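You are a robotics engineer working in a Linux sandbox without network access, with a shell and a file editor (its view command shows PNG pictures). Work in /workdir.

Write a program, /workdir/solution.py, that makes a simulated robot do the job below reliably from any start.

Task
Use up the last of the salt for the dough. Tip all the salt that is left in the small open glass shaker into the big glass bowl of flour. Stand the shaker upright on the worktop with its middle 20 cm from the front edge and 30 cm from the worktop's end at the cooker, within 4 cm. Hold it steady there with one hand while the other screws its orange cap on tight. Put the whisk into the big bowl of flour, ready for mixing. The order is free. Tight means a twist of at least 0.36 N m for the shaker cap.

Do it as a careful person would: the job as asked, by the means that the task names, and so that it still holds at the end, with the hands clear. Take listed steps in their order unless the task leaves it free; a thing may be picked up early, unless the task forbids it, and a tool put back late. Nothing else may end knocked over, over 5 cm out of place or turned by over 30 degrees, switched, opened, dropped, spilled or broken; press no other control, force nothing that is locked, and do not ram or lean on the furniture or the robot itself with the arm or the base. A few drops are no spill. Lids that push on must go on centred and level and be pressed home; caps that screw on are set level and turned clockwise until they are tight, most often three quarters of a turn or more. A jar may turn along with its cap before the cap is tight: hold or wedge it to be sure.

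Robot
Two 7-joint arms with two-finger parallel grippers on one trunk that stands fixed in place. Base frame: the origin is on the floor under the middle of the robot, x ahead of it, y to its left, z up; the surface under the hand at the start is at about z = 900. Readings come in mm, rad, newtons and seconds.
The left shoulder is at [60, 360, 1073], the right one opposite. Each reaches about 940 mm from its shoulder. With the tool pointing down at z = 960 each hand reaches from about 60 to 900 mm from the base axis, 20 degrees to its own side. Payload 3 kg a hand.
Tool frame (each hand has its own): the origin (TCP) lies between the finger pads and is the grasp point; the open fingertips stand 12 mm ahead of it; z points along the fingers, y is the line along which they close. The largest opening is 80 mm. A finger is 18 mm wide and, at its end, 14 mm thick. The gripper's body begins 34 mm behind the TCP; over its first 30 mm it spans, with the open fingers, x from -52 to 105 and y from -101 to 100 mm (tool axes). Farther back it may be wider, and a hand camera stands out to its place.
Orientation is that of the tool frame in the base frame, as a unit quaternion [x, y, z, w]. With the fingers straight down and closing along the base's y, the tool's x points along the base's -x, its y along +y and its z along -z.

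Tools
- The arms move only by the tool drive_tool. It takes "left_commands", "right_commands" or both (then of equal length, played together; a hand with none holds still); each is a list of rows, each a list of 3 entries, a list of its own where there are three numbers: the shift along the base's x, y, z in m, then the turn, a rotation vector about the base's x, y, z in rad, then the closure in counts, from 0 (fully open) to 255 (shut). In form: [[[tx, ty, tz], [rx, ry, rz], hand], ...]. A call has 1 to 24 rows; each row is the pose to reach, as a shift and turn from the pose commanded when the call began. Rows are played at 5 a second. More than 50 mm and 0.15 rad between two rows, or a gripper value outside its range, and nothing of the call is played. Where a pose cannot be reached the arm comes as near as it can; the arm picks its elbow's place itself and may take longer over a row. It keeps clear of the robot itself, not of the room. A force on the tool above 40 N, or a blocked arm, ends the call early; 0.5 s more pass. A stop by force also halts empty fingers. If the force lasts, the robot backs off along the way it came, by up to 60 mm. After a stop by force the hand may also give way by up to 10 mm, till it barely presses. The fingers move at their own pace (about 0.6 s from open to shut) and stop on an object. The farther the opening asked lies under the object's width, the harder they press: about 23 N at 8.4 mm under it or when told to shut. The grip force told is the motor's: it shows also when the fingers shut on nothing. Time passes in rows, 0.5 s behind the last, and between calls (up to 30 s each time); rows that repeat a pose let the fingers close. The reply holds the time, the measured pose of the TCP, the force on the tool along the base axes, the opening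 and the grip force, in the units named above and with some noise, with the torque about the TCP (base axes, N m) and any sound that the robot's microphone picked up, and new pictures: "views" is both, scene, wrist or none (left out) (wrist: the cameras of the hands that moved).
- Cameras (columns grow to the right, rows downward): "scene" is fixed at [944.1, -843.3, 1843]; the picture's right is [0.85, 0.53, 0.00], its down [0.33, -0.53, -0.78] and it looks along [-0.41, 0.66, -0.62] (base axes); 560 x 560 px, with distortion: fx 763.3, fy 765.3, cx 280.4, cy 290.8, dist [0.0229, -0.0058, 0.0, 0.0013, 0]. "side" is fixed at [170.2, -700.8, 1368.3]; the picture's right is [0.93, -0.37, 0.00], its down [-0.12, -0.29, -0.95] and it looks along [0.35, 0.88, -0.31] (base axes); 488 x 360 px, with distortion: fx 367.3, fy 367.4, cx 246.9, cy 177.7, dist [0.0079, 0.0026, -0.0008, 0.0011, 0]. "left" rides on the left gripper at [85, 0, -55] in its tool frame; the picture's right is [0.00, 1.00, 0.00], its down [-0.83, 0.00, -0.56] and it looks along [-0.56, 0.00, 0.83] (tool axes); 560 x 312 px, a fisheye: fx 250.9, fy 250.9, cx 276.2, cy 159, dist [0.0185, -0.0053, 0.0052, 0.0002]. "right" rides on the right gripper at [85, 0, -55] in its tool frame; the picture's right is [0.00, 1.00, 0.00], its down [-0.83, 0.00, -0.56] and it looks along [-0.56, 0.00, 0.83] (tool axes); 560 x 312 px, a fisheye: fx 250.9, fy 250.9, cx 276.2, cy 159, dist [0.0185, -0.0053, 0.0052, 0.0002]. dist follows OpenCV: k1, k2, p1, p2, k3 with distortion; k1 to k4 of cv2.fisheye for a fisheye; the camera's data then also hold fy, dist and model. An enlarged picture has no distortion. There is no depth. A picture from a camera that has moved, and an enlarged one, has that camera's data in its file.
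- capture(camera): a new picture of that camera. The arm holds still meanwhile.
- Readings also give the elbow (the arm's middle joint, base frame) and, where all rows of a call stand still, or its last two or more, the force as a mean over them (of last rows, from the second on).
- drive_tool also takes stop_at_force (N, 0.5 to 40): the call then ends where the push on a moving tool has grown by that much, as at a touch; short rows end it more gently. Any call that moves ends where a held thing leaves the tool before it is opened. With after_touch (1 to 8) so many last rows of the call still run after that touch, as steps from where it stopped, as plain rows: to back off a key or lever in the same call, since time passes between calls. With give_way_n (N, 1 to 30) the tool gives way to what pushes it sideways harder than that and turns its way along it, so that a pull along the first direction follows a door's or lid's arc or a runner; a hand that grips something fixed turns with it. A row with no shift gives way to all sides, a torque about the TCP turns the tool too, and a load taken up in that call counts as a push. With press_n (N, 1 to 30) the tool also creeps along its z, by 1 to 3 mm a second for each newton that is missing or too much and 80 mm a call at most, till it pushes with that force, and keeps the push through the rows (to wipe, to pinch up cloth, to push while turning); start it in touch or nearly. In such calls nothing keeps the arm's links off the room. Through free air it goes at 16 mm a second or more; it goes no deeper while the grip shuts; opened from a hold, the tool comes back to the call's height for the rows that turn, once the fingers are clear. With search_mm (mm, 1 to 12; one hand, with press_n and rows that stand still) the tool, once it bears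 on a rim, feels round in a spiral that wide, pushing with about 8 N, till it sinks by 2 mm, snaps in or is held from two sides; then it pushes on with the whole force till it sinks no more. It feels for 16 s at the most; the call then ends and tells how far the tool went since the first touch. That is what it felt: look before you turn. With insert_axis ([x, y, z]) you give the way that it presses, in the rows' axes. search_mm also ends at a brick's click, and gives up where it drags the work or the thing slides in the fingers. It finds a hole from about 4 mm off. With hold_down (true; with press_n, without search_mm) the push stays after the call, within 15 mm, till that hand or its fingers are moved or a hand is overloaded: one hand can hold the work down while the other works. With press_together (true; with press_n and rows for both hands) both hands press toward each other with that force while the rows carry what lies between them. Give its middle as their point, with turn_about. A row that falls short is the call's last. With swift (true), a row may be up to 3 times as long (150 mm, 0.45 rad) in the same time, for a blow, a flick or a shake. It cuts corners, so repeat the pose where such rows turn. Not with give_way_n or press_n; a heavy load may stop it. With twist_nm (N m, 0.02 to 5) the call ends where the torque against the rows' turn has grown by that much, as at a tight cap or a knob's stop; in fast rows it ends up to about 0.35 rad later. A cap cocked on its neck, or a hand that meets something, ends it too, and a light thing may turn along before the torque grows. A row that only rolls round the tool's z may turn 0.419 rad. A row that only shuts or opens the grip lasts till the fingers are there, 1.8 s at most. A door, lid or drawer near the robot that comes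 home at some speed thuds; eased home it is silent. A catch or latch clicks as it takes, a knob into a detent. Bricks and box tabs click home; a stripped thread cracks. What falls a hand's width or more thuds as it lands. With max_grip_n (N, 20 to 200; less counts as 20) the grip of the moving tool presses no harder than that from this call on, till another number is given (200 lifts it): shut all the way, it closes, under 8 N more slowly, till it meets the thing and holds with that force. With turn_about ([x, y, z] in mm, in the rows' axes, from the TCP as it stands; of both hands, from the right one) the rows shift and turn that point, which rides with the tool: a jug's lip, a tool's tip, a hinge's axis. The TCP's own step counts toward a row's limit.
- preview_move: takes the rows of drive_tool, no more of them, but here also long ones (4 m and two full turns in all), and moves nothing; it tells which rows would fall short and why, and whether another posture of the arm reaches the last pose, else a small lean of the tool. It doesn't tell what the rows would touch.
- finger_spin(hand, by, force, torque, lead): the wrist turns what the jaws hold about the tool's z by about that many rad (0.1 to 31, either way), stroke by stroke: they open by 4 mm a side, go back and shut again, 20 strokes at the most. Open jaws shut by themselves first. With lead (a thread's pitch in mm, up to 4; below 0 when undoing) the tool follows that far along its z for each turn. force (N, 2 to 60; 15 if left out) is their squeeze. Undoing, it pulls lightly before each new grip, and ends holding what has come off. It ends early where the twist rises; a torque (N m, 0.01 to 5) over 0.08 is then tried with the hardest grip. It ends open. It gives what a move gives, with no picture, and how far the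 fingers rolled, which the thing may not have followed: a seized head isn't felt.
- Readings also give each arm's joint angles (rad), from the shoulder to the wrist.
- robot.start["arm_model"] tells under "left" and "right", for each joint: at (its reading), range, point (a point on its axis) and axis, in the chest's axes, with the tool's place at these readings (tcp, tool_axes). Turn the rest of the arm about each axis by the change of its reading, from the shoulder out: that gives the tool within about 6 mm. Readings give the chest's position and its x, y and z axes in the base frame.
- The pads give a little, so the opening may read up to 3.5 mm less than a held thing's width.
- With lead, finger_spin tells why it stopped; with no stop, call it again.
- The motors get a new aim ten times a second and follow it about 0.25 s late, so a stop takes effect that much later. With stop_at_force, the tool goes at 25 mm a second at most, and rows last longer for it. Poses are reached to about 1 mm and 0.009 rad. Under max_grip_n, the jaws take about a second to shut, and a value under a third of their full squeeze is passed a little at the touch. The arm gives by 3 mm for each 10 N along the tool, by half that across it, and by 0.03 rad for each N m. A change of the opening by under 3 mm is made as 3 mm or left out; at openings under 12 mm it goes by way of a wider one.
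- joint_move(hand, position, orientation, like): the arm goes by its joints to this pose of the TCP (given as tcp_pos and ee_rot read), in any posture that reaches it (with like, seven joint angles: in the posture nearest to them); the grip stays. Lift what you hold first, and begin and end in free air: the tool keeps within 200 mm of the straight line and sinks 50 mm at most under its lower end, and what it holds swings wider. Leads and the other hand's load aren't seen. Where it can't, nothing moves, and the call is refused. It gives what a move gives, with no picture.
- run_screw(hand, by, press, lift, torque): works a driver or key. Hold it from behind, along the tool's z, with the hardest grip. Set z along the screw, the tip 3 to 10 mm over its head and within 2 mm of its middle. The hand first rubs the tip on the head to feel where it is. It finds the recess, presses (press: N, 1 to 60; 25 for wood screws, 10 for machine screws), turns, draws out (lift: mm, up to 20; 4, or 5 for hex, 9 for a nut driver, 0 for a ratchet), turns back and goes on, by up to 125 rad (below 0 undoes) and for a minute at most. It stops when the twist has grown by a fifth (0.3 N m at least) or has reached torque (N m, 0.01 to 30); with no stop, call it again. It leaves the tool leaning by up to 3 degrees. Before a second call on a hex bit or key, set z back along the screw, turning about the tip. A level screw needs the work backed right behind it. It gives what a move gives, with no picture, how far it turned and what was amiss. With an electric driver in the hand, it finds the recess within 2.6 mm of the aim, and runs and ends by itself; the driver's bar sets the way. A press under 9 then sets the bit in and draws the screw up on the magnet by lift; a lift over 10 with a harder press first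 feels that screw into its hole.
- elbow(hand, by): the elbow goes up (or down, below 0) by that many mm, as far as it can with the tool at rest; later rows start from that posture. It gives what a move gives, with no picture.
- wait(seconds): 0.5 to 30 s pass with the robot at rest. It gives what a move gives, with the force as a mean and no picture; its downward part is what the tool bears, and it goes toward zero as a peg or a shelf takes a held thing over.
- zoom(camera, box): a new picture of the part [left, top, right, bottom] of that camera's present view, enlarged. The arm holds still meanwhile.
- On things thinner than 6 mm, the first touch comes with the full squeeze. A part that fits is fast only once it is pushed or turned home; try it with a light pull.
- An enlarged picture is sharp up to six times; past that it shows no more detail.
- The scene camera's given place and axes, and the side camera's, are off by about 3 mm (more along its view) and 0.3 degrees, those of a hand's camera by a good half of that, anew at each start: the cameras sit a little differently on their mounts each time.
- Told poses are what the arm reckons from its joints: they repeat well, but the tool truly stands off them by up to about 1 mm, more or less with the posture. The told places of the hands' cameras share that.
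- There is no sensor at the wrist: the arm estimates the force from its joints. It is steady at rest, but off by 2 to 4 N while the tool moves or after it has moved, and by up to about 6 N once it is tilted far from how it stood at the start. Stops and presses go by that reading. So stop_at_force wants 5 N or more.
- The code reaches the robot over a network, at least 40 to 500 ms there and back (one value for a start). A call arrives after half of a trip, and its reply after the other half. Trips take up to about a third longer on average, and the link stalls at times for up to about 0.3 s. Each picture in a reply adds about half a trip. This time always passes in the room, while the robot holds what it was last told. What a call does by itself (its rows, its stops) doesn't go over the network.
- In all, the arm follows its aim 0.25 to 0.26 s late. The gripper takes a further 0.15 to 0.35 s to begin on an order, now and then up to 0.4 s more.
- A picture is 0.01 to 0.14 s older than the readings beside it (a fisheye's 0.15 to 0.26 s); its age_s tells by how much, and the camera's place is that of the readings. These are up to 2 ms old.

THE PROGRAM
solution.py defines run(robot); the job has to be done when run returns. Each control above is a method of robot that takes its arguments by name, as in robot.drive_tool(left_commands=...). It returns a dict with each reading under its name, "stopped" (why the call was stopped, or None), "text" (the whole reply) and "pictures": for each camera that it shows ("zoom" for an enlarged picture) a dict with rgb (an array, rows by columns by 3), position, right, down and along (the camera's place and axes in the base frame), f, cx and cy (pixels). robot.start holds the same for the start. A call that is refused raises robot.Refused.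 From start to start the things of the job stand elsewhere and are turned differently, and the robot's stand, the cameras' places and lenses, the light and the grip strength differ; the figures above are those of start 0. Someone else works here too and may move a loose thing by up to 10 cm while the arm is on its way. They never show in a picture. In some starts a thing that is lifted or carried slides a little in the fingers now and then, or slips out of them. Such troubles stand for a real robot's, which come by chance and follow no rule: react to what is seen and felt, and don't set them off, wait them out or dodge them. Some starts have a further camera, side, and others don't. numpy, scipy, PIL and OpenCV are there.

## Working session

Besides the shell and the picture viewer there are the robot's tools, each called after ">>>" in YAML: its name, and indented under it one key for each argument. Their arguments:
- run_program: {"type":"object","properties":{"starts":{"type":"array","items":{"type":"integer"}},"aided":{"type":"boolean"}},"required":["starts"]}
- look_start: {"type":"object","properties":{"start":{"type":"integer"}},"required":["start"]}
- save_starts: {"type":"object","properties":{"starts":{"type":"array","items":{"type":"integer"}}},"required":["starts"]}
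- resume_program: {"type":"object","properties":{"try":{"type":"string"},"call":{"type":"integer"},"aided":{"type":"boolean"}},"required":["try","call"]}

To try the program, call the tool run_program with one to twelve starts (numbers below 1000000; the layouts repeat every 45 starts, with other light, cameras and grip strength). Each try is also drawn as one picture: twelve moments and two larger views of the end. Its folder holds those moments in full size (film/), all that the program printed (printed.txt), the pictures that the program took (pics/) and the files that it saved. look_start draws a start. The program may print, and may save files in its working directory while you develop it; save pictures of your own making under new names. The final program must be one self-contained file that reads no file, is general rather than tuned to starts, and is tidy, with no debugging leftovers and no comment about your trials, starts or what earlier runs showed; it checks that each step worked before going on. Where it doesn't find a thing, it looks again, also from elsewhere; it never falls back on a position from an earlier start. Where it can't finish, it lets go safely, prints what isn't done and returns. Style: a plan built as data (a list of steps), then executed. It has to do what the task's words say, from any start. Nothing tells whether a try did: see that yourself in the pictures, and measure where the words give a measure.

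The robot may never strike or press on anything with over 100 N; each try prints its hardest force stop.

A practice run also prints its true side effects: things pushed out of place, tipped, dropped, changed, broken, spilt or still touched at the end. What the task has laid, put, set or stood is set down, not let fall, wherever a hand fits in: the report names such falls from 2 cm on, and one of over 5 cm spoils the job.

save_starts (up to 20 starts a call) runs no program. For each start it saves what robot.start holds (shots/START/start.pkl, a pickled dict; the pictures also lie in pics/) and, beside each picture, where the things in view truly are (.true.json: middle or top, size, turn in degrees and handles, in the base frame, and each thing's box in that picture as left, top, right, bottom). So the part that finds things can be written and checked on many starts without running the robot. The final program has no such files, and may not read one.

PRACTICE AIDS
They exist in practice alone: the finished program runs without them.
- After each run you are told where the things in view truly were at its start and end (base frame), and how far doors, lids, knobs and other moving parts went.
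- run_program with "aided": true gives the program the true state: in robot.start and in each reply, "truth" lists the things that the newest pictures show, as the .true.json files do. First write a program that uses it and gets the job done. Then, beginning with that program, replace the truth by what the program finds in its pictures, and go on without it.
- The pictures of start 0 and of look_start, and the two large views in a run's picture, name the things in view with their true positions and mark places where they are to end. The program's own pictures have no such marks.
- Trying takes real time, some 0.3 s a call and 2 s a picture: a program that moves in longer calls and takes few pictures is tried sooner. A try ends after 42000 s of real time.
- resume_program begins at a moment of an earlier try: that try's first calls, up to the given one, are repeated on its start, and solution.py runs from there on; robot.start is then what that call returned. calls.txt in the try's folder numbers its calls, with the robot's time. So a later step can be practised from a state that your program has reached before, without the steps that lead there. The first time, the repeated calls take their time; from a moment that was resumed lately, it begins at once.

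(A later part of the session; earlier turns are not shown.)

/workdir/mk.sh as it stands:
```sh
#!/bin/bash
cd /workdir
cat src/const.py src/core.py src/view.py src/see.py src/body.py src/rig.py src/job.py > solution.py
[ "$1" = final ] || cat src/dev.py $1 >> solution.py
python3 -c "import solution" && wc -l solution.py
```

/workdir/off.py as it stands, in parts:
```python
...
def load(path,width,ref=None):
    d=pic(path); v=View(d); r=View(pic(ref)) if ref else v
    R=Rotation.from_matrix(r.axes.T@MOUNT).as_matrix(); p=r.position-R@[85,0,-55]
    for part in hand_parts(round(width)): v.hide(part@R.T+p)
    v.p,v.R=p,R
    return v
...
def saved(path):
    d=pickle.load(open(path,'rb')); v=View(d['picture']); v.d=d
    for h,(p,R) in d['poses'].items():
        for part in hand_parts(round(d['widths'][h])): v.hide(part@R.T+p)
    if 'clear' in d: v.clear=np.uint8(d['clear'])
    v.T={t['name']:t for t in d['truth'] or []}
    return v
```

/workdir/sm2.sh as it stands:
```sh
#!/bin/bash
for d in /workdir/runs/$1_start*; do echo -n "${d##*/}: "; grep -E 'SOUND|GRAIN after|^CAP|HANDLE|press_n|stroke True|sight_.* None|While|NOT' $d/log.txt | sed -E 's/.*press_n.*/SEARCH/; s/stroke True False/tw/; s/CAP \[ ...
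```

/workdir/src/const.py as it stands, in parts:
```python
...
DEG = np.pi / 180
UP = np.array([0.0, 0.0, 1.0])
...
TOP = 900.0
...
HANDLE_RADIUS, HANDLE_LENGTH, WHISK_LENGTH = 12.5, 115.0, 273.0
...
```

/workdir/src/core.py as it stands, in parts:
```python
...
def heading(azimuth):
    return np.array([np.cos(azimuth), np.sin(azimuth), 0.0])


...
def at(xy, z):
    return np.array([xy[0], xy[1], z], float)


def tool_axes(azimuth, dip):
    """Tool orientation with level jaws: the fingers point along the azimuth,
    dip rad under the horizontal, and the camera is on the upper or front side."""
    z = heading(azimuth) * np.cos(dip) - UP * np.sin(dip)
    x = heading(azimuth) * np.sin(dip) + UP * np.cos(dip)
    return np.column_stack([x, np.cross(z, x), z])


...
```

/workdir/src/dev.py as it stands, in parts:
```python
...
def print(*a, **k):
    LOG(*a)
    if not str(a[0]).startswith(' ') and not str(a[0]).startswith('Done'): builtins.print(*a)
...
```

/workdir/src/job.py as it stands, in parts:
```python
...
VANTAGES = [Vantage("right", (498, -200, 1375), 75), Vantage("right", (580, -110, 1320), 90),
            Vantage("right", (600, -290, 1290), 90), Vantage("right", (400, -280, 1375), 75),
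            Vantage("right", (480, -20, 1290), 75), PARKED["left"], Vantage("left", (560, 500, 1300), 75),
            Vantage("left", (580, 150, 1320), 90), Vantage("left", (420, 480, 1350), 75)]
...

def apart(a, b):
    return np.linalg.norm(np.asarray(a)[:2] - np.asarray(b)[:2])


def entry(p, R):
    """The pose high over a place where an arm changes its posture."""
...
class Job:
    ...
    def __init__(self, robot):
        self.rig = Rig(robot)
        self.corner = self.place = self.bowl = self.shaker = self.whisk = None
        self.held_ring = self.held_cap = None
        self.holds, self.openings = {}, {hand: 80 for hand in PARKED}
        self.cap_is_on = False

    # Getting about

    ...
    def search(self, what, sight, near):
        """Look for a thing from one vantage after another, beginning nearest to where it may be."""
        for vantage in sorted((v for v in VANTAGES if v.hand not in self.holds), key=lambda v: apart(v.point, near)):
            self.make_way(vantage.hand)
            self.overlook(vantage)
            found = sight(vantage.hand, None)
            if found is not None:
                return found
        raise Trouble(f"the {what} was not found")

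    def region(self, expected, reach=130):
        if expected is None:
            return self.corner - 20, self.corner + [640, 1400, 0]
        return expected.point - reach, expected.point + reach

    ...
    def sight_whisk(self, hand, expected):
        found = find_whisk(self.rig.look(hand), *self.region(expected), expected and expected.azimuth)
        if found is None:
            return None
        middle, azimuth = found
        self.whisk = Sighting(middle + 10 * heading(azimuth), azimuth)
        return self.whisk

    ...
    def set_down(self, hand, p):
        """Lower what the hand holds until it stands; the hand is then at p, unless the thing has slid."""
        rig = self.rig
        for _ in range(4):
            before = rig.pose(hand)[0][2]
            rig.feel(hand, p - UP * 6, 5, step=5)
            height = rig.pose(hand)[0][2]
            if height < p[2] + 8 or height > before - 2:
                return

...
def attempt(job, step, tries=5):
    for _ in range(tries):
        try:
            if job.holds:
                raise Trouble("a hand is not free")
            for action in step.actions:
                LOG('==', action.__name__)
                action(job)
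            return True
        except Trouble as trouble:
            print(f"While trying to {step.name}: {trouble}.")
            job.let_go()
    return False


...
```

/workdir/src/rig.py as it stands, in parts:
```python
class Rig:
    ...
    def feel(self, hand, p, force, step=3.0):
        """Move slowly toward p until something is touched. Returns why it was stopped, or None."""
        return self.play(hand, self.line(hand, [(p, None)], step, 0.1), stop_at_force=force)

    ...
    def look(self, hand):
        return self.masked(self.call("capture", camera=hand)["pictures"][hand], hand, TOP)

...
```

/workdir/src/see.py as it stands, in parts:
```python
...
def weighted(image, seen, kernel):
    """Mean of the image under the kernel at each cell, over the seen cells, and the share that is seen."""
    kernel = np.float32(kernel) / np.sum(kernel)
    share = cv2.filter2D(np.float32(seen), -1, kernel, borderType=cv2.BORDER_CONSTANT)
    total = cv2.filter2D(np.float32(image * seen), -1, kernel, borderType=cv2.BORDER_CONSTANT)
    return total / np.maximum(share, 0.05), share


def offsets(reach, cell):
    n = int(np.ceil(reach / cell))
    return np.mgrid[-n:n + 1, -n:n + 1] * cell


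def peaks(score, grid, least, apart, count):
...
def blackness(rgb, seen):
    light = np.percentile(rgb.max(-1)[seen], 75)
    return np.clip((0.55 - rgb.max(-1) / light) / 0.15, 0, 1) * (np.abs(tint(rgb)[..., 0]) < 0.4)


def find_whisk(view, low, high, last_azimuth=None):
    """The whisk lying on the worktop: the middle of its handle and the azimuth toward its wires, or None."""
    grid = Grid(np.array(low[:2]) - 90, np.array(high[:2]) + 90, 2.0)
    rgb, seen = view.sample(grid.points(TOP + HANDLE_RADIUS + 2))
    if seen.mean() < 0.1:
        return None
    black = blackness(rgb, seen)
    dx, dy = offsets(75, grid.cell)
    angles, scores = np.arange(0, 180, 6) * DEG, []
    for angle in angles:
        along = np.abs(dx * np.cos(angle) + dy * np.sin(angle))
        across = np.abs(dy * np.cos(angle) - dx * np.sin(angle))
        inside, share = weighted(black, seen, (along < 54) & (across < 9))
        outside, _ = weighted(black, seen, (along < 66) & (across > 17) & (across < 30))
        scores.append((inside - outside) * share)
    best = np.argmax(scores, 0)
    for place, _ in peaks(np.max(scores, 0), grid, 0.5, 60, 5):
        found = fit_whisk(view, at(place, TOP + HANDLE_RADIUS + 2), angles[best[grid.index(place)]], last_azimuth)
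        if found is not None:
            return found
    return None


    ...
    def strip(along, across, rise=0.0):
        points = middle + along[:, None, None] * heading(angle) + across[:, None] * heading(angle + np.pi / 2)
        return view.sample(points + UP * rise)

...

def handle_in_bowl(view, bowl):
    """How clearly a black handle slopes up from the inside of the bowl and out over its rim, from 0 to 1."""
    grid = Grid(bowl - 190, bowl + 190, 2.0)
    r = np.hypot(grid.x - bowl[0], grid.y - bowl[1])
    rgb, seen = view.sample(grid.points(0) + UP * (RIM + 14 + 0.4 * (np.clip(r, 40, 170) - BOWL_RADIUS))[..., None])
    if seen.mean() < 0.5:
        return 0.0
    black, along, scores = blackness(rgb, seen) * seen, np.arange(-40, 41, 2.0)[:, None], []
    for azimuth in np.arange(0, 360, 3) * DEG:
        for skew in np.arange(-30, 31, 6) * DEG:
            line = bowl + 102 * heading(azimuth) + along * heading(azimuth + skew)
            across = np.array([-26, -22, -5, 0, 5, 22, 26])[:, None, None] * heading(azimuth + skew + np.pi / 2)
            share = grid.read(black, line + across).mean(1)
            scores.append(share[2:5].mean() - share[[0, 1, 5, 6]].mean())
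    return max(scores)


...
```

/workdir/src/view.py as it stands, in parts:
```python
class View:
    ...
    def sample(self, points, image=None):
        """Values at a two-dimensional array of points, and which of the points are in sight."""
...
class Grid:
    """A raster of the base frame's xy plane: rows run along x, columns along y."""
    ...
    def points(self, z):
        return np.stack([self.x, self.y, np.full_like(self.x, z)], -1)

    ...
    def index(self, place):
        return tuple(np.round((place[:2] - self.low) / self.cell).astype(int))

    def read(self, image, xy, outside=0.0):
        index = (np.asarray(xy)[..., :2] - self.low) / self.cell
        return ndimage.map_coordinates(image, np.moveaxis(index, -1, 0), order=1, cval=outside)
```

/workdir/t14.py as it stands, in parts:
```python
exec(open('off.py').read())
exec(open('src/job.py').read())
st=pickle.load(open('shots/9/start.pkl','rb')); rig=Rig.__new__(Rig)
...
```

View /tmp/m.png

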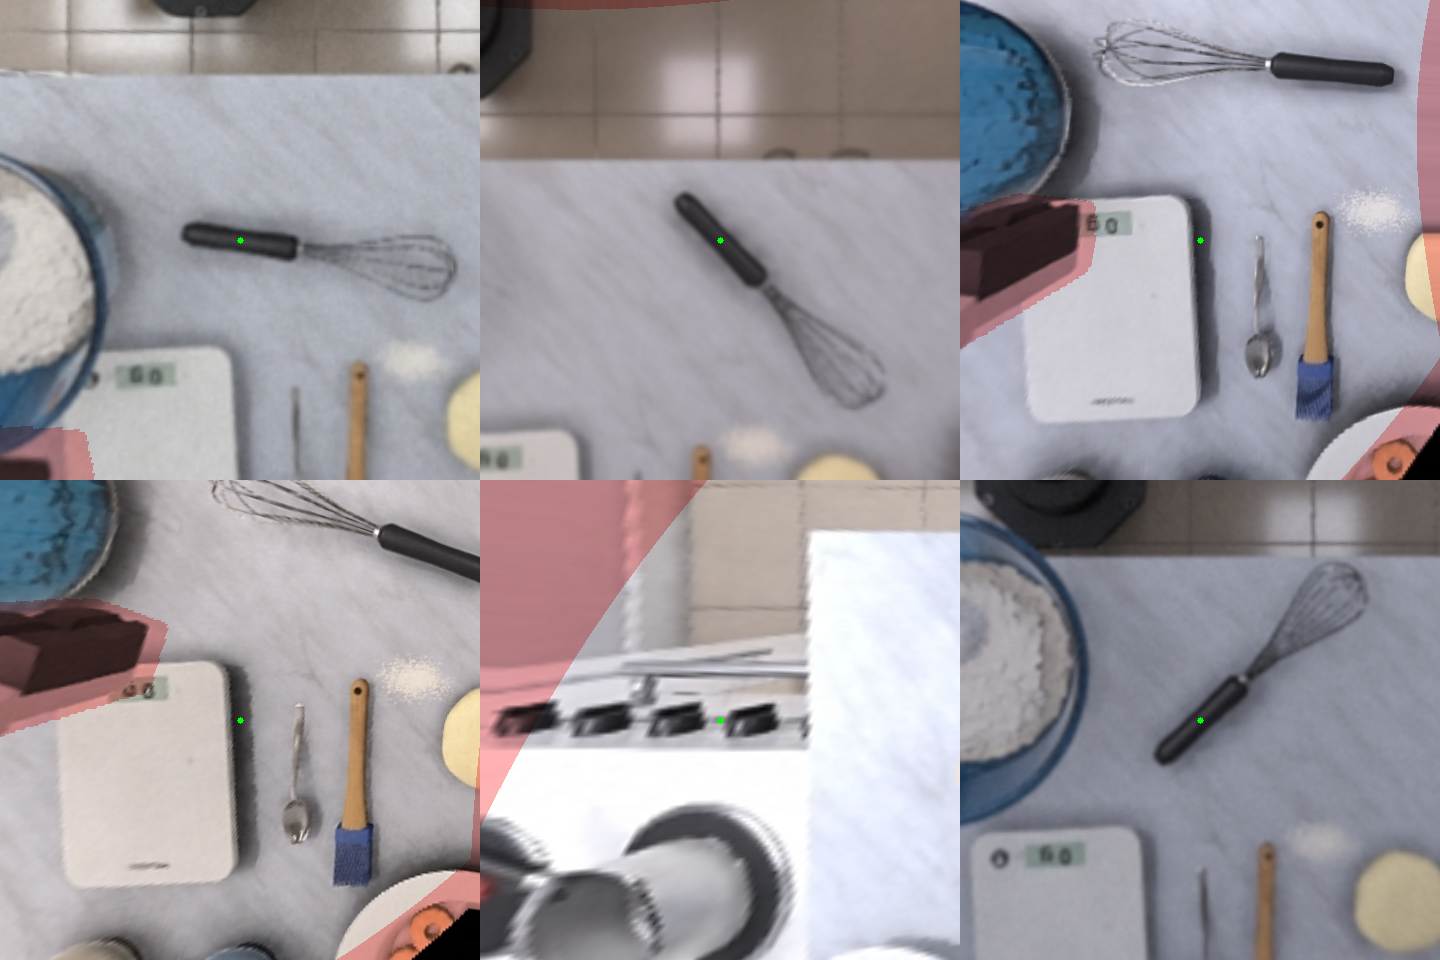

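```bash
cd /workdir && python3 - <<'E'
s=open('src/see.py').read()
a=s.index('def find_whisk'); b=s.index('def handle_in_bowl')
new='''def strip(view, middle, azimuth, along, across, rise=0.0):
    """Colours on a strip that runs through a point, as an array of places along it by places across it."""
    line = middle + along[:, None] * heading(azimuth) + UP * np.reshape(rise, (-1, 1))
    return view.sample(line[:, None] + across[:, None] * heading(azimuth + np.pi / 2))


def black_bars(view, low, high):
    """Dark bars as wide as the whisk's handle, each as its middle and its direction, the clearest first."""
    grid, level = Grid(np.array(low[:2]) - 90, np.array(high[:2]) + 90, 2.0), TOP + HANDLE_RADIUS + 2
    rgb, seen = view.sample(grid.points(level))
    if seen.mean() < 0.1:
        return []
    black = blackness(rgb, seen)
    dx, dy = offsets(75, grid.cell)
    angles, scores = np.arange(0, 180, 6) * DEG, []
    for angle in angles:
        along = np.abs(dx * np.cos(angle) + dy * np.sin(angle))
        across = np.abs(dy * np.cos(angle) - dx * np.sin(angle))
        inside, share = weighted(black, seen, (along < 54) & (across < 9))
        outside, _ = weighted(black, seen, (along < 66) & (across > 17) & (across < 30))
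        scores.append((inside - outside) * share * (grid.x > low[0]) * (grid.y > low[1]))
    best = np.argmax(scores, 0)
    bars = [fit_flanks(view, at(place, level), angles[best[grid.index(place)]])
            for place, _ in peaks(np.max(scores, 0), grid, 0.7, 60, 8)]
    return [bar for bar in bars if bar is not None]


def fit_flanks(view, middle, angle):
    along, across = np.arange(-44, 45, 4.0), np.arange(-26, 26.1, 0.5)
    for _ in range(2):
        rgb, seen = strip(view, middle, angle, along, across)
        slope = ndimage.gaussian_filter1d(rgb.max(-1), 2.5, axis=1, order=1)
        first, second = across[slope.argmin(1)], across[slope.argmax(1)]
        use = seen.all(1) & (second - first > 18) & (second - first < 34)
        if use.sum() < 14:
            return None
        gain, shift = np.polyfit(along[use], (first + second)[use] / 2, 1)
        middle, angle = middle + shift * heading(angle + np.pi / 2), angle + np.arctan(gain)
    return middle, angle


def bar_end(view, middle, azimuth):
    """How far from that middle a dark bar ends in that direction; infinite if no end is seen."""
    along = np.arange(25, 95, 0.5)
    rgb, seen = strip(view, middle, azimuth, along, np.array([-8.0, -6.5, 6.5, 8.0]))
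    rise = ndimage.gaussian_filter1d(np.log(rgb.max(-1).mean(1) + 8), 4.0, order=1) * seen.all(1)
    sight = middle + along[rise.argmax()] * heading(azimuth) - view.position
    return along[rise.argmax()] - 8 * abs(sight @ heading(azimuth) / sight[2]) if rise.max() > 0.02 else np.inf


def wiriness(view, middle, azimuth):
    """How much thin dark lines fill both halves of a whisk's bulb on that end of a handle, and not its sides."""
    along, across = np.arange(75, 200, 2.0), np.arange(-50, 50.1, 1.0)
    rgb, seen = strip(view, middle, azimuth, along, across, along / 14 + 2)
    thin = cv2.morphologyEx(np.log(rgb.max(-1) + 8), cv2.MORPH_BLACKHAT, np.ones((1, 15), np.uint8))
    thin = np.minimum(thin, 0.4) * seen
    u = across / np.interp(along, [60, 120, 180, 200], [7, 17, 34, 33])[:, None]
    left, right, beside = ((thin * part).sum(1) / part.sum(1)
                           for part in (np.abs(u - 0.5) <= 0.5, np.abs(u + 0.5) <= 0.5, np.abs(np.abs(u) - 1.6) < 0.4))
    return np.median(np.minimum(left, right) - beside)


def find_whisk(view, low, high, last_azimuth=None):
    """The whisk lying on the worktop: the middle of its handle and the azimuth toward its wires, or None.
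    From close by only the handle is in sight; if it lies much as it did before, it still points as it did."""
    ends = [(middle, angle + flip) for middle, angle in black_bars(view, low, high) for flip in (0, np.pi)]
    if last_azimuth is None:
        ends = [(wiriness(view, *end), end) for end in ends
                if abs(bar_end(view, *end) + bar_end(view, end[0], end[1] + np.pi) - HANDLE_LENGTH) < 15]
        ends = [end for wires, end in sorted(ends, key=lambda e: -e[0]) if wires > 0.01]
    else:
        ends = [end for end in ends[:2] if np.cos(end[1] - last_azimuth) > 0.8]
    for middle, azimuth in ends:
        collar = bar_end(view, middle, azimuth)
        if np.isfinite(collar):
            return middle + (collar - HANDLE_LENGTH / 2) * heading(azimuth), azimuth
    return None


'''
open('src/see.py','w').write(s[:a]+new+s[b:])
E
cat > /tmp/w4.py <<'E'
exec(open('/workdir/off.py').read())
files=pickle.load(open('/tmp/whiskfiles.pkl','rb'))
E=[]
for f in files:
    v=saved(f)
    if 'whisk' not in v.T: continue
    t=v.T['whisk']; h=np.array(t['centre'])-79*heading(t['yaw']*DEG)
    high=v.position[2]>1300
    lo,hi=(np.array([330,-450]),np.array([1000,950])) if high else (h-130,h+130)
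    r=find_whisk(v,lo,hi,None if high else t['yaw']*DEG+0.05)
    if high:
        for m,a in black_bars(v,lo,hi):
            e=(bar_end(v,m,a),bar_end(v,m,a+np.pi)); w=max(wiriness(v,m,a),wiriness(v,m,a+np.pi)); tr=np.linalg.norm((m-h)[:2])<30
            if (tr and (abs(sum(e)-115)>7 or w<0.025)) or (not tr and abs(sum(e)-115)<20): print('   ',f[14:],tr,m,np.round(e),round(sum(e),1),round(w,3))
    if r is None:
        if h[2]<950: print('none',f[14:],high)
        continue
    d=r[0]-h; e=(d@heading(r[1]),d@heading(r[1]+np.pi/2),(np.degrees(r[1])-t['yaw']+180)%360-180)
    E.append((high,*e))
    if np.abs(e).max()>8: print('off',f[14:],high,np.round(e,1),h)
E=np.array(E)
for hg in (1,0): print(hg,(E[:,0]==hg).sum(),np.percentile(E[E[:,0]==hg,1:],[0,50,100],axis=0).T)
E
python3 /tmp/w4.py
```

```text
off 017_start3/v283.pkl False [9.2 0.3 0.6] [417.77 496.98 922.  ]
    017_start5/v127.pkl True [576.04 421.87 914.5 ] [51. 53.] 104.0 0.048
    019_start10/v127.pkl True [563.21 237.87 914.5 ] [57. 55.] 111.4 0.019
    019_start10/v189.pkl False [618.28  65.8  914.5 ] [81. 41.] 122.8 0.002
    019_start13/v127.pkl True [549.99 590.   914.5 ] [47. 54.] 101.4 0.047
    019_start14/v137.pkl True [636.58 569.66 914.5 ] [52. 55.] 107.0 0.055
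off 019_start14/v143.pkl False [ 8.3  3.2 -0.5] [632.09 572.75 922.  ]
    019_start15/v127.pkl True [525.5 280.  914.5] [53. 49.] 102.4 0.049
    019_start15/v173.pkl False [638.4  109.44 914.5 ] [72. 47.] 118.7 -0.0
    019_start15/v179.pkl False [636.48 107.34 914.5 ] [73. 45.] 118.2 -0.006
    019_start15/v185.pkl False [640.15 109.79 914.5 ] [71. 49.] 120.4 -0.007
    019_start15/v191.pkl False [636.52 107.28 914.5 ] [76. 44.] 120.0 -0.005
    019_start7/v161.pkl True [390.26 403.72 914.5 ] [55. 50.] 104.2 0.059
    020_start10/v028.pkl True [563.48 237.84 914.5 ] [57. 54.] 111.0 0.016
    020_start10/v030.pkl True [564.26 237.98 914.5 ] [51. 53.] 104.6 0.019
off 020_start10/v030.pkl True [-11.1   0.3  -2.5] [565.37 242.59 922.  ]
    020_start17/v028.pkl True [493.39 479.85 914.5 ] [52. 55.] 107.4 0.072
    020_start20/v028.pkl False [ 724.31 -444.11  914.5 ] [59. 55.] 114.2 -0.0
off 020_start20/v034.pkl False [ 9.5 -2.8  0.3] [437.91 414.46 922.  ]
    022_start17/v129.pkl True [493.1  479.88 914.5 ] [53. 55.] 107.9 0.08
    022_start17/v129.pkl False [ 673.6  -443.17  914.5 ] [48. 53.] 100.5 -0.001
off 022_start20/v140.pkl False [ 9.5 -2.4  0.3] [437.91 414.46 922.  ]
    022_start25/v127.pkl True [537.6  620.04 914.5 ] [47. 51.] 97.9 0.049
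none 022_start25/v127.pkl True
1 42 [[-11.06   0.59   5.08]
 [ -4.09   0.33   5.42]
 [ -2.48  -0.32   1.14]]
0 76 [[-3.18  4.27  9.53]
 [-2.76  0.18  4.69]
 [-0.76  0.    0.58]]
```

```bash
cd /workdir && python3 - <<'E'
s=open('src/see.py').read()
s=s.replace("""    rise = ndimage.gaussian_filter1d(np.log(rgb.max(-1).mean(1) + 8), 4.0, order=1) * seen.all(1)
""","""    grey = rgb.max(-1).mean(1)
    rise = ndimage.gaussian_filter1d(grey / (grey[:20].mean() + 8), 4.0, order=1) * seen.all(1)
""").replace("- HANDLE_LENGTH) < 15]","- HANDLE_LENGTH) < 20]").replace("if rise.max() > 0.02 else","if rise.max() > 0.025 else")
open('src/see.py','w').write(s)
E
python3 /tmp/w4.py
```

```text
off 017_start3/v283.pkl False [9.7 0.3 0.6] [417.77 496.98 922.  ]
    017_start5/v127.pkl True [576.04 421.87 914.5 ] [53. 54.] 106.5 0.048
    019_start10/v127.pkl True [563.21 237.87 914.5 ] [57. 56.] 112.9 0.019
    019_start10/v189.pkl False [618.28  65.8  914.5 ] [81. 42.] 123.8 0.002
    019_start13/v127.pkl True [549.99 590.   914.5 ] [49. 55.] 103.9 0.047
off 019_start14/v143.pkl False [ 8.8  3.2 -0.5] [632.09 572.75 922.  ]
    019_start15/v127.pkl True [525.5 280.  914.5] [54. 51.] 105.4 0.049
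    019_start15/v173.pkl False [638.4  109.44 914.5 ] [72. 48.] 120.7 -0.0
    019_start15/v179.pkl False [636.48 107.34 914.5 ] [74. 47.] 120.7 -0.006
    019_start15/v185.pkl False [640.15 109.79 914.5 ] [72. 51.] 123.0 -0.007
    019_start15/v191.pkl False [636.52 107.28 914.5 ] [76. 46.] 122.5 -0.005
    019_start7/v161.pkl True [390.26 403.72 914.5 ] [55. 50.] 105.2 0.059
    020_start10/v028.pkl True [563.48 237.84 914.5 ] [57. 56.] 113.0 0.016
    020_start10/v030.pkl True [564.26 237.98 914.5 ] [52. 54.] 106.6 0.019
off 020_start10/v030.pkl True [-10.    0.3  -2.5] [565.37 242.59 922.  ]
    020_start17/v028.pkl False [ 765.62 -446.55  914.5 ] [45. 52.] 96.9 -0.0
    020_start17/v028.pkl False [ 685.9  -436.39  914.5 ] [65. 38.] 103.6 -0.001
    020_start20/v028.pkl False [ 724.31 -444.11  914.5 ] [60. 65.] 124.5 -0.0
off 020_start20/v034.pkl False [10.  -2.8  0.3] [437.91 414.46 922.  ]
    020_start22/v028.pkl False [ 808.79 -443.29  914.5 ] [57. 41.] 97.8 -0.0
    020_start22/v028.pkl False [ 716.89 -434.56  914.5 ] [53. 58.] 111.0 -0.001
    022_start17/v129.pkl False [ 764.87 -447.23  914.5 ] [50. 45.] 95.1 -0.001
    022_start17/v129.pkl False [ 673.6  -443.17  914.5 ] [48. 54.] 101.5 -0.001
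    022_start19/v131.pkl False [ 799.94 -431.31  914.5 ] [53. 49.] 102.1 -0.001
    022_start19/v131.pkl False [ 723.66 -437.4   914.5 ] [55. 60.] 115.1 -0.001
    022_start20/v134.pkl False [ 811.35 -446.5   914.5 ] [52. 43.] 95.0 -0.001
off 022_start20/v140.pkl False [ 9.5 -2.4  0.3] [437.91 414.46 922.  ]
    022_start22/v130.pkl False [ 809.32 -444.81  914.5 ] [54. 42.] 95.8 -0.0
    022_start22/v130.pkl False [ 726.67 -427.68  914.5 ] [65. 68.] 132.5 -0.0
    022_start25/v127.pkl True [537.6  620.04 914.5 ] [49. 52.] 100.4 0.049
    022_start25/v127.pkl False [ 854.56 -447.39  914.5 ] [65. 45.] 110.3 -0.001
1 43 [[-10.05   1.08   5.58]
 [ -4.09   0.32   5.42]
 [ -2.48  -0.3    1.14]]
0 76 [[-2.65  4.82 10.  ]
 [-2.76  0.18  4.69]
 [-0.76  0.    0.58]]
```

```bash
cd /workdir && python3 - <<'E'
s=open('src/see.py').read()
a=s.index('def find_whisk'); b=s.index('def handle_in_bowl')
new='''def whisk_pose(view, middle, azimuth):
    collar = bar_end(view, middle, azimuth)
    return (middle + (collar - HANDLE_LENGTH / 2) * heading(azimuth), azimuth) if np.isfinite(collar) else None


def find_whisk(view, low, high):
    """The whisk lying on the worktop: the middle of its handle and the azimuth toward its wires, or None."""
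    ends = [(middle, angle + flip) for middle, angle in black_bars(view, low, high) for flip in (0, np.pi)
            if abs(bar_end(view, middle, angle) + bar_end(view, middle, angle + np.pi) - HANDLE_LENGTH) < 20]
    wires = [wiriness(view, *end) for end in ends]
    return whisk_pose(view, *ends[np.argmax(wires)]) if max(wires, default=0) > 0.01 else None


def refind_whisk(view, middle, azimuth):
    """The same from close by, where only the handle is in sight: it has to lie much as it did before."""
    for place, angle in black_bars(view, middle - 40, middle + 40):
        if apart(place, middle) < 40 and abs(np.cos(angle - azimuth)) > 0.95:
            return whisk_pose(view, place, angle + np.pi * (np.cos(angle - azimuth) < 0))
    return None


'''
open('src/see.py','w').write(s[:a]+new+s[b:])
s=open('src/job.py').read()
s=s.replace('''def apart(a, b):
    return np.linalg.norm(np.asarray(a)[:2] - np.asarray(b)[:2])


''','')
s=s.replace("""        found = find_whisk(self.rig.look(hand), *self.region(expected), expected and expected.azimuth)
""","""        view = self.rig.look(hand)
        found = find_whisk(view, *self.region(None)) if expected is None else refind_whisk(view, *expected)
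""")
open('src/job.py','w').write(s)
s=open('src/core.py').read()
s=s.replace('''def tool_axes(''','''def apart(a, b):
    return np.linalg.norm(np.asarray(a)[:2] - np.asarray(b)[:2])


def tool_axes(''',1)
open('src/core.py','w').write(s)
s=open('/tmp/w4.py').read()
s=s.replace("r=find_whisk(v,lo,hi,None if high else t['yaw']*DEG+0.05)","r=find_whisk(v,lo,hi) if high else refind_whisk(v,h+[8,-7,0],t['yaw']*DEG+0.05)").replace("    if high:\n","    if 0:\n")
open('/tmp/w4.py','w').write(s)
E
python3 /tmp/w4.py
cat > /tmp/mv.py <<'E'
import glob,re,json,os,numpy as np
for d in sorted(glob.glob('/workdir/runs/0[12][79012]_start*')):
    if not os.path.exists(d+'/log.txt'): continue
    n=int(d.split('start')[1]); T={}
    for f in glob.glob(f'/workdir/shots/{n}/**/*.true.json',recursive=True):
        J=json.load(open(f)); J=J if isinstance(J,list) else J.get('things',J)
        for t in J:
            if 'centre' in t: T[t['name']]=np.array(t['centre'])
    seen={}
    for l in open(d+'/log.txt'):
        m=re.match(r'\s+TRUE (.*) \(\[(.*)\], (.*), (.*)\)',l)
        if m: seen.setdefault(m.group(1),[]).append(np.array(eval(m.group(2))))
    o=[]
    for k,v in seen.items():
        low=[p for p in v if k in T and abs(p[2]-T[k][2])<3]
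        if k=='salt shaker': low=low[:1]
        dd=max([np.linalg.norm(p-T[k]) for p in low],default=-1)
        if dd>4 or dd<0: o.append((k,round(dd)))
    print(d[14:],o)
E
python3 /tmp/mv.py | tr '\n' ';'
```

```text
off 017_start3/v283.pkl False [9.7 0.3 0.4] [417.77 496.98 922.  ]
off 019_start14/v143.pkl False [ 8.9  3.2 -0.6] [632.09 572.75 922.  ]
off 020_start10/v030.pkl True [-10.    0.3  -2.5] [565.37 242.59 922.  ]
off 020_start20/v034.pkl False [10.  -2.7  0.3] [437.91 414.46 922.  ]
off 022_start20/v140.pkl False [ 9.5 -2.4  0.3] [437.91 414.46 922.  ]
1 43 [[-10.05   1.08   5.58]
 [ -4.09   0.32   5.42]
 [ -2.48  -0.3    1.14]]
0 76 [[-2.65  4.73 10.  ]
 [-2.74  0.18  4.66]
 [-0.84  0.01  0.52]]
017_start0 [('shaker cap', -1)];017_start1 [('shaker cap', -1)];017_start3 [('shaker cap', 6)];017_start4 [('shaker cap', -1)];017_start5 [];017_start6 [];019_start10 [];019_start11 [];019_start12 [('shaker cap', -1)];019_start13 [];019_start14 [];019_start15 [];019_start16 [];019_start7 [];019_start8 [('shaker cap', -1)];019_start9 [];020_start10 [];020_start16 [];020_start17 [];020_start18 [];020_start19 [];020_start20 [];020_start21 [('shaker cap', -1)];020_start22 [];020_start23 [('shaker cap', -1)];020_start9 [];021_start16 [];021_start9 [];022_start17 [('shaker cap', -1)];022_start18 [];022_start19 [];022_start20 [('shaker cap', -1)];022_start21 [('shaker cap', -1)];022_start22 [];022_start23 [('shaker cap', -1)];022_start24 [('shaker cap', -1)];022_start25 [('shaker cap', -1)];022_start26 [('shaker cap', -1)];
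```

```bash
cd /workdir && python3 - <<'E'
s=open('src/job.py').read()
s=s.replace("""            rig.feel(hand, p - UP * 6, 5, step=5)
""","""            if before < p[2] + 6 or not rig.feel(hand, p + UP * 4, 5, step=5):
                rig.feel(hand, p - UP * 6, 5, step=1.5)
""")
s=s.replace("""        self.cap_is_on = False

""","""        self.cap_is_on, self.setbacks = False, 0

""")
s=s.replace('''        """Look for a thing from one vantage after another, beginning nearest to where it may be."""
        for vantage in sorted((v for v in VANTAGES if v.hand not in self.holds), key=lambda v: apart(v.point, near)):
''','''        """Look for a thing from one vantage after another, beginning near to where it may be,
        and after a setback from another side than before."""
        vantages = sorted((v for v in VANTAGES if v.hand not in self.holds), key=lambda v: apart(v.point, near))
        first = self.setbacks % 3
        for vantage in vantages[first:] + vantages[:first]:
''')
s=s.replace("""    for _ in range(tries):
        try:
""","""    for job.setbacks in range(tries):
        try:
""")
s=s.replace("""    for job.setbacks in range(tries):
        try:
""","""    for setbacks in range(tries):
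        job.setbacks = setbacks
        try:
""")
open('src/job.py','w').write(s)
E
./mk.sh
for d in runs/022_start*; do echo -n "$d "; grep -m1 'TRUE shaker cap' $d/log.txt | tr '\n' ' '; grep -m1 sight_corner $d/log.txt | cut -c1-70; done
```

```text
1387 solution.py
runs/022_start17         TRUE shaker cap ([430.0, -100.0, 911.0], 0, -90.0)     -> sight_corner (array([ 346., -404.,  900.]), np.float64(0.0))
runs/022_start18         TRUE shaker cap ([480.0, -150.0, 911.0], 0, -90.0)     -> sight_corner (array([ 394.1, -452.5,  900. ]), np.float64(-0.00
runs/022_start19         TRUE shaker cap ([480.0, -100.0, 911.0], 0, -90.0)     -> sight_corner (array([ 396., -400.,  900.]), np.float64(0.0))
runs/022_start20         TRUE shaker cap ([480.0, -100.0, 911.0], 0, -90.0)     -> sight_corner (array([ 397., -402.,  900.]), np.float64(0.0))
runs/022_start21         TRUE shaker cap ([480.0, -150.0, 911.0], 0, -90.0)     -> sight_corner (array([ 395., -452.,  900.]), np.float64(0.0))
runs/022_start22         TRUE shaker cap ([480.0, -100.0, 911.0], 0, -90.0)     -> sight_corner (array([ 402., -403.,  900.]), np.float64(0.0))
runs/022_start23         TRUE shaker cap ([430.0, -150.0, 911.0], 0, -90.0)     -> sight_corner (array([ 353., -450.,  900.]), np.float64(0.0))
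runs/022_start24         TRUE shaker cap ([430.0, -150.0, 911.0], 0, -90.0)     -> sight_corner (array([ 339.1, -452. ,  900. ]), np.float64(-0.00
runs/022_start25         TRUE shaker cap ([530.0, -100.0, 911.0], 0, -90.0)     -> sight_corner (array([ 450., -405.,  900.]), np.float64(0.0))
runs/022_start26         TRUE shaker cap ([430.0, -150.0, 911.0], 0, -90.0)     -> sight_corner (array([ 347., -450.,  900.]), np.float64(0.0))
```

>>> run_program:
  starts: [24,21,27,28,29]
  aided: true

```text
start 24: the program ran to its end; ended at 278 s after 150 calls; force stops 0; side effects: none; picture: runs/023_start24/film.png
truly, at the start (base frame, mm): salt shaker middle [655.0, -150.0, 949.0], turned 161.0 degrees; glass mixing bowl middle [540.0, 70.0, 959.0], turned -90.0 degrees; worktop front top [475.0, 300.0, 900.0], turned -90.0 degrees; whisk middle [486.0, 290.0, 922.0], turned 0.0 degrees; kitchen scale tare button middle [652.0, 145.0, 919.0], slid to -0.0 (shut 0.0, open 2.0)
truly, at the end (base frame, mm): salt shaker middle [546.0, -167.0, 949.0], turned 162.0 degrees; glass mixing bowl middle [540.0, 70.0, 959.0], turned -90.0 degrees; worktop front top [475.0, 300.0, 900.0], turned -90.0 degrees; whisk middle [544.0, 92.0, 991.0], turned -110.0 degrees; shaker cap middle [546.0, -167.0, 991.0], turned -174.0 degrees
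truly, parts that move: kitchen scale tare button slides from 0 (shut) to 2 (open) mm: -0 at the start, -0 to -0 on the way, -0 at the end; top baking unit drawer slides from 0 (shut) to 475 (open) mm: 0 at the start, 0 to 0 on the way, 0 at the end; second baking unit drawer slides from 0 (shut) to 475 (open) mm: 0 at the start, 0 to 0 on the way, 0 at the end; cooker front left knob turns from 180 (shut) to 0 (open) degrees: 180 at the start, 180 to 180 on the way, 180 at the end; right baking cupboard door turns from 0 (shut) to 108 (open) degrees: 0 at the start, 0 to 0 on the way, 0 at the end

start 21: the program ran to its end; ended at 283 s after 151 calls; force stops 0; side effects: none; picture: runs/023_start21/film.png
truly, at the start (base frame, mm): salt shaker middle [787.0, -93.0, 949.0], turned 146.0 degrees; glass mixing bowl middle [507.0, 47.0, 959.0], turned 91.0 degrees; worktop front top [525.0, 300.0, 900.0], turned -90.0 degrees; whisk middle [482.0, 403.0, 922.0], turned 110.0 degrees
truly, at the end (base frame, mm): salt shaker middle [604.0, -164.0, 949.0], turned 136.0 degrees; glass mixing bowl middle [507.0, 47.0, 959.0], turned 91.0 degrees; worktop front top [525.0, 300.0, 900.0], turned -90.0 degrees; whisk middle [494.0, 65.0, 990.0], turned -61.0 degrees
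truly, parts that move: kitchen scale tare button slides from 0 (shut) to 2 (open) mm: -0 at the start, -0 to -0 on the way, -0 at the end; cooker front left knob turns from 180 (shut) to 0 (open) degrees: 180 at the start, 180 to 180 on the way, 180 at the end; top baking unit drawer slides from 0 (shut) to 475 (open) mm: 0 at the start, 0 to 0 on the way, 0 at the end; right baking cupboard door turns from 0 (shut) to 108 (open) degrees: 0 at the start, 0 to 0 on the way, 0 at the end

start 27: the program ran to its end; ended at 285 s after 150 calls; force stops 0; side effects: none; picture: runs/023_start27/film.png
truly, at the start (base frame, mm): salt shaker middle [770.0, -19.0, 949.0], turned 15.0 degrees; glass mixing bowl middle [590.0, 70.0, 959.0], turned -90.0 degrees; worktop front top [525.0, 300.0, 900.0], turned -90.0 degrees; whisk middle [511.0, 498.0, 922.0], turned -132.0 degrees
truly, at the end (base frame, mm): salt shaker middle [599.0, -159.0, 949.0], turned 54.0 degrees; glass mixing bowl middle [590.0, 70.0, 959.0], turned -90.0 degrees; worktop front top [525.0, 300.0, 900.0], turned -90.0 degrees; whisk middle [594.0, 92.0, 990.0], turned -110.0 degrees
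truly, parts that move: kitchen scale tare button slides from 0 (shut) to 2 (open) mm: -0 at the start, -0 to -0 on the way, -0 at the end; top baking unit drawer slides from 0 (shut) to 475 (open) mm: 0 at the start, 0 to 0 on the way, 0 at the end; second baking unit drawer slides from 0 (shut) to 475 (open) mm: 0 at the start, 0 to 0 on the way, 0 at the end; cooker front left knob turns from 180 (shut) to 0 (open) degrees: 180 at the start, 180 to 180 on the way, 180 at the end

start 28: the program ran to its end; ended at 302 s after 153 calls; force stops 0; side effects: none; picture: runs/023_start28/film.png
truly, at the start (base frame, mm): salt shaker middle [808.0, 58.0, 949.0], turned 99.0 degrees; glass mixing bowl middle [515.0, 101.0, 959.0], turned -94.0 degrees; worktop front top [525.0, 350.0, 900.0], turned -90.0 degrees; whisk middle [509.0, 520.0, 922.0], turned 168.0 degrees; shaker cap middle [480.0, -100.0, 911.0], turned -90.0 degrees
truly, at the end (base frame, mm): salt shaker middle [603.0, -110.0, 949.0], turned 84.0 degrees; glass mixing bowl middle [515.0, 101.0, 959.0], turned -94.0 degrees; worktop front top [525.0, 350.0, 900.0], turned -90.0 degrees; whisk middle [486.0, 101.0, 992.0], turned -9.0 degrees
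truly, parts that move: kitchen scale tare button slides from 0 (shut) to 2 (open) mm: -0 at the start, -0 to -0 on the way, -0 at the end; top baking unit drawer slides from 0 (shut) to 475 (open) mm: 0 at the start, 0 to 0 on the way, 0 at the end; second baking unit drawer slides from 0 (shut) to 475 (open) mm: 0 at the start, 0 to 0 on the way, 0 at the end; cooker front left knob turns from 180 (shut) to 0 (open) degrees: 180 at the start, 180 to 180 on the way, 180 at the end

start 29: the program ran to its end; ended at 362 s after 183 calls; force stops 0; side effects: none; picture: runs/023_start29/film.png
truly, at the start (base frame, mm): salt shaker middle [841.0, -53.0, 949.0], turned -55.0 degrees; glass mixing bowl middle [590.0, 70.0, 959.0], turned -90.0 degrees; worktop front top [525.0, 300.0, 900.0], turned -90.0 degrees; whisk middle [615.0, 415.0, 922.0], turned -89.0 degrees
truly, at the end (base frame, mm): salt shaker middle [597.0, -165.0, 949.0], turned -6.0 degrees; glass mixing bowl middle [590.0, 70.0, 959.0], turned -90.0 degrees; worktop front top [525.0, 300.0, 900.0], turned -90.0 degrees; whisk middle [592.0, 93.0, 991.0], turned -109.0 degrees
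truly, parts that move: kitchen scale tare button slides from 0 (shut) to 2 (open) mm: -0 at the start, -0 to -0 on the way, -0 at the end; top baking unit drawer slides from 0 (shut) to 475 (open) mm: 0 at the start, 0 to 0 on the way, 0 at the end; second baking unit drawer slides from 0 (shut) to 475 (open) mm: 0 at the start, 0 to 0 on the way, 0 at the end; cooker front left knob turns from 180 (shut) to 0 (open) degrees: 180 at the start, 180 to 180 on the way, 180 at the end
While trying to tip the salt into the bowl: the shaker has slipped in the fingers.
While trying to tip the salt into the bowl: the right hand was stopped: stopped in row 6 (right hand): the held thing left the tool; the commanded pose is now the measured one.
```

```bash
cd /workdir && ./sm2.sh 023; sed -n 38,125p runs/023_start29/log.txt | cut -c1-200
```

```text
023_start21: gr 1.06;dz -1.2 tilt 0.0;dz -0.2 tilt 1.3;tw 0.66;HANDLE 0.94;
023_start24: gr 0.75;dz 4.9 tilt 0.0;dz 0.2 tilt 0.9;tw 0.68;HANDLE 0.89;
023_start27: gr 0.87;dz -3.3 tilt 0.0;dz 0.2 tilt 1.1;tw 0.67;HANDLE 0.94;
023_start28: gr 0.90;dz -2.9 tilt -0.0;dz -0.1 tilt 1.4;tw 0.76;HANDLE 0.99;
023_start29: !! the shaker has slipped in the fingers.;!! the right hand was stopped: stopped in row 6 (right hand): the held thing left the tool;gr 1.01;dz 2.8 tilt -0.0;dz 0.0 tilt 1.6;tw 0.69;HANDLE 0.94;
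  [25] t42.7 drive_tool right n5 [594.9, -165.3, 1085.0] F[-0.4, 1.1, -0.1] w70.0 
== lift_shaker
    -> choose shaker right [ 595.7 -165.   963. ] [100.   8.] [-0.2  0.3 -0.2  1.6  1.3  2.1  1.1] room 89
  [26] t44.8 drive_tool right n7 [546.0, -216.1, 1209.7] F[-1.0, 0.2, 0.5] w70.0 
  [27] t52.0 joint_move right n0 [630.4, -360.1, 1210.4] F[-2.3, -0.9, -0.4] w70.0 
  [28] t53.7 drive_tool right n3 [630.4, -360.1, 1210.3] F[-2.2, -0.9, -0.4] w80.0 
  [29] t55.9 drive_tool right n7 [608.1, -239.0, 1062.7] F[1.3, 0.0, 1.3] w80.0 
  [30] tNone zoom right
        TRUE salt shaker ([595.0, -166.0, 949.0], 0, -10.0)
    -> sight_shaker Sighting(point=array([ 596. , -166.3,  998. ]), azimuth=0.0)
  [31] tNone zoom right
GRAIN before 3.551909
  [32] t57.9 drive_tool right n4 [609.3, -239.7, 988.1] F[-0.7, 1.6, 0.1] w80.0 
  [33] t63.0 drive_tool right n22 [595.9, -166.4, 962.7] F[-0.9, 1.0, -0.8] w80.0 stop_at_force=9
  [34] t65.0 drive_tool right n3 [595.9, -166.4, 962.7] F[-1.0, 0.8, -1.0] w42.1 
  [35] tNone zoom right
        TRUE salt shaker ([596.0, -166.0, 949.0], 0, -9.0)
RING 0 [-0.6  1.3  0.5] 1.9
  [36] t68.0 drive_tool right n10 [595.3, -166.9, 1140.1] F[-1.1, 0.5, 0.1] w34.0 
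While trying to tip the salt into the bowl: the shaker has slipped in the fingers.
  [37] t69.2 drive_tool left n3 [480.0, 329.8, 1375.1] F[2.0, 0.8, -0.4] w80.0 
  [38] t70.3 drive_tool right n2 [596.1, -165.6, 1140.1] F[-1.6, -1.3, -0.1] w34.0 
  [39] t73.1 drive_tool right n24 [596.5, -165.9, 1096.4] F[-1.1, 1.4, -0.3] w34.0 stop_at_force=5 STOP stopped in row 11 (right hand): the force on the tool changed by as much as was asked; the comma
  [40] t77.8 drive_tool right n24 [596.6, -166.4, 1004.8] F[-2.4, 0.6, -0.4] w34.0 stop_at_force=5 STOP stopped in row 20 (right hand): the force on the tool changed by as much as was asked; the comma
  [41] t79.0 drive_tool right n9 [596.6, -166.5, 1004.7] F[-2.6, -0.4, -1.2] w34.0 stop_at_force=5 STOP stopped in row 2 (right hand): the force on the tool changed by as much as was asked; the comman
  [42] t80.8 drive_tool right n3 [596.5, -166.5, 1004.8] F[-2.7, -0.2, -1.0] w80.0 
  [43] t83.5 drive_tool right n10 [609.0, -240.1, 1104.9] F[-2.6, 0.7, 0.6] w80.0 
  [44] t85.9 drive_tool right n9 [642.0, -435.2, 1209.4] F[-1.5, 1.3, -0.2] w80.0 
  [45] t88.6 joint_move right n0 [429.7, -400.5, 1349.6] F[-0.5, 1.1, -0.5] w80.0 
== bring_shaker
== lift_shaker
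    -> choose shaker right [ 596.  -166.3  963. ] [100.   8.] [-0.2  0.3 -0.2  1.6  1.3  2.1  1.1] room 90
  [46] t91.2 joint_move right n0 [630.4, -361.3, 1210.2] F[-3.1, -0.2, -0.2] w80.0 
  [47] t92.4 drive_tool right n3 [630.3, -361.3, 1210.0] F[-3.0, 0.0, -0.1] w80.0 
  [48] t94.5 drive_tool right n7 [609.1, -240.4, 1062.5] F[-2.6, 0.2, 0.1] w80.0 
  [49] tNone zoom right
        TRUE salt shaker ([597.0, -167.0, 949.0], 0, -7.0)
    -> sight_shaker Sighting(point=array([ 597.9, -167.1,  998. ]), azimuth=0.0)
  [50] tNone zoom right
GRAIN before 3.4419587
  [51] t96.5 drive_tool right n4 [610.8, -240.8, 988.2] F[-1.3, -0.1, -0.4] w80.0 
  [52] t101.6 drive_tool right n22 [598.0, -166.4, 963.2] F[-0.3, -1.1, -0.4] w80.0 stop_at_force=9
  [53] t103.7 drive_tool right n3 [598.0, -166.6, 962.9] F[-1.0, -1.8, 0.6] w42.1 
  [54] tNone zoom right
        TRUE salt shaker ([598.0, -167.0, 949.0], 1, -6.0)
RING 0 [-0.5  1.6 -0.2] 2.1
  [55] t105.5 drive_tool right n10 [598.3, -167.0, 1062.0] F[-1.9, 0.2, -0.7] w0.0  STOP stopped in row 6 (right hand): the held thing left the tool; the commanded pose is now the measured one
While trying to tip the salt into the bowl: the right hand was stopped: stopped in row 6 (right hand): the held thing left the tool; the commanded pose is now the measured one.
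  [56] t106.8 drive_tool left n3 [480.0, 329.9, 1375.1] F[1.1, 0.0, -0.9] w80.0 
  [57] t108.9 drive_tool right n3 [598.3, -167.1, 1061.6] F[-2.0, -0.7, -0.7] w79.6 
  [58] t111.3 drive_tool right n9 [631.7, -362.2, 1209.9] F[0.3, 0.0, -0.2] w79.6 
  [59] t113.9 joint_move right n0 [429.5, -400.0, 1350.4] F[-1.7, -0.9, -0.8] w79.6 
== bring_shaker
== lift_shaker
    -> choose shaker right [ 597.9 -167.1  963. ] [100.   8.] [-0.2  0.3 -0.2  1.6  1.3  2.1  1.1] room 91
  [60] t116.5 joint_move right n0 [632.4, -362.3, 1210.3] F[-0.7, 1.1, -0.2] w79.6 
  [61] t117.8 drive_tool right n3 [632.4, -362.2, 1210.2] F[-0.4, 1.3, -0.5] w79.6 
  [62] t119.8 drive_tool right n7 [610.6, -240.4, 1062.9] F[-1.8, -1.2, 0.3] w79.6 
  [63] tNone zoom right
        TRUE salt shaker ([600.0, -167.0, 949.0], 0, -5.0)
    -> sight_shaker Sighting(point=array([ 601.8, -167. ,  998. ]), azimuth=0.0)
  [64] tNone zoom right
GRAIN before 3.292054
  [65] t121.8 drive_tool right n4 [615.3, -241.6, 987.2] F[-2.6, -0.1, -1.1] w79.6 
  [66] t126.9 drive_tool right n22 [601.1, -166.3, 963.8] F[-0.6, -0.4, -1.1] w79.6 stop_at_force=9
  [67] t128.9 drive_tool right n3 [601.2, -166.4, 963.8] F[-1.3, -1.2, -0.1] w42.1 
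  [68] tNone zoom right
        TRUE salt shaker ([601.0, -167.0, 949.0], 0, -5.0)
RING 0 [-0.6  1.3 -0.3] 2.0
  [69] t131.8 drive_tool right n10 [601.1, -166.6, 1140.1] F[0.4, 1.1, -0.8] w42.1 
  [70] tNone zoom right
        TRUE salt shaker ([601.0, -167.0, 1126.0], 0, -5.0)
RING 0 [ 0.1 -0.  -0.1] -0.3
== pour
  [71] t135.2 drive_tool right n12 [615.6, 60.8, 1139.8] F[-1.8, 0.0, -0.4] w42.1 
  [72] tNone capture left
        TRUE salt shaker ([616.0, 61.0, 1126.0], 4, -30.0)
    -> sight_bowl [584.4  68.8 900. ]
  [73] t140.9 drive_tool right n24 [615.4, 60.5, 1139.3] F[-0.8, -1.8, -0.4] w42.1 
  [74] t144.6 drive_tool right n15 [615.9, 60.3, 1140.9] F[-3.3, 1.1, 1.1] w42.1 
  [75] t146.8 wait 
  [76] t152.1 drive_tool right n23 [615.0, 60.5, 1140.2] F[-0.4, -0.4, 0.4] w42.1 
== stand_shaker
  [77] t155.2 drive_tool right n12 [595.9, -165.4, 1140.2] F[-1.3, 0.3, -2.6] w42.1 
  [78] tNone zoom right
        TRUE salt shaker ([596.0, -166.0, 1126.0], 1, -5.0)
RING 0 [-0.2  0.1  0.2] -0.4
  [79] t158.0 drive_tool right n9 [595.2, -164.4, 993.5] F[-3.5, -0.2, 0.9] w42.1 
```

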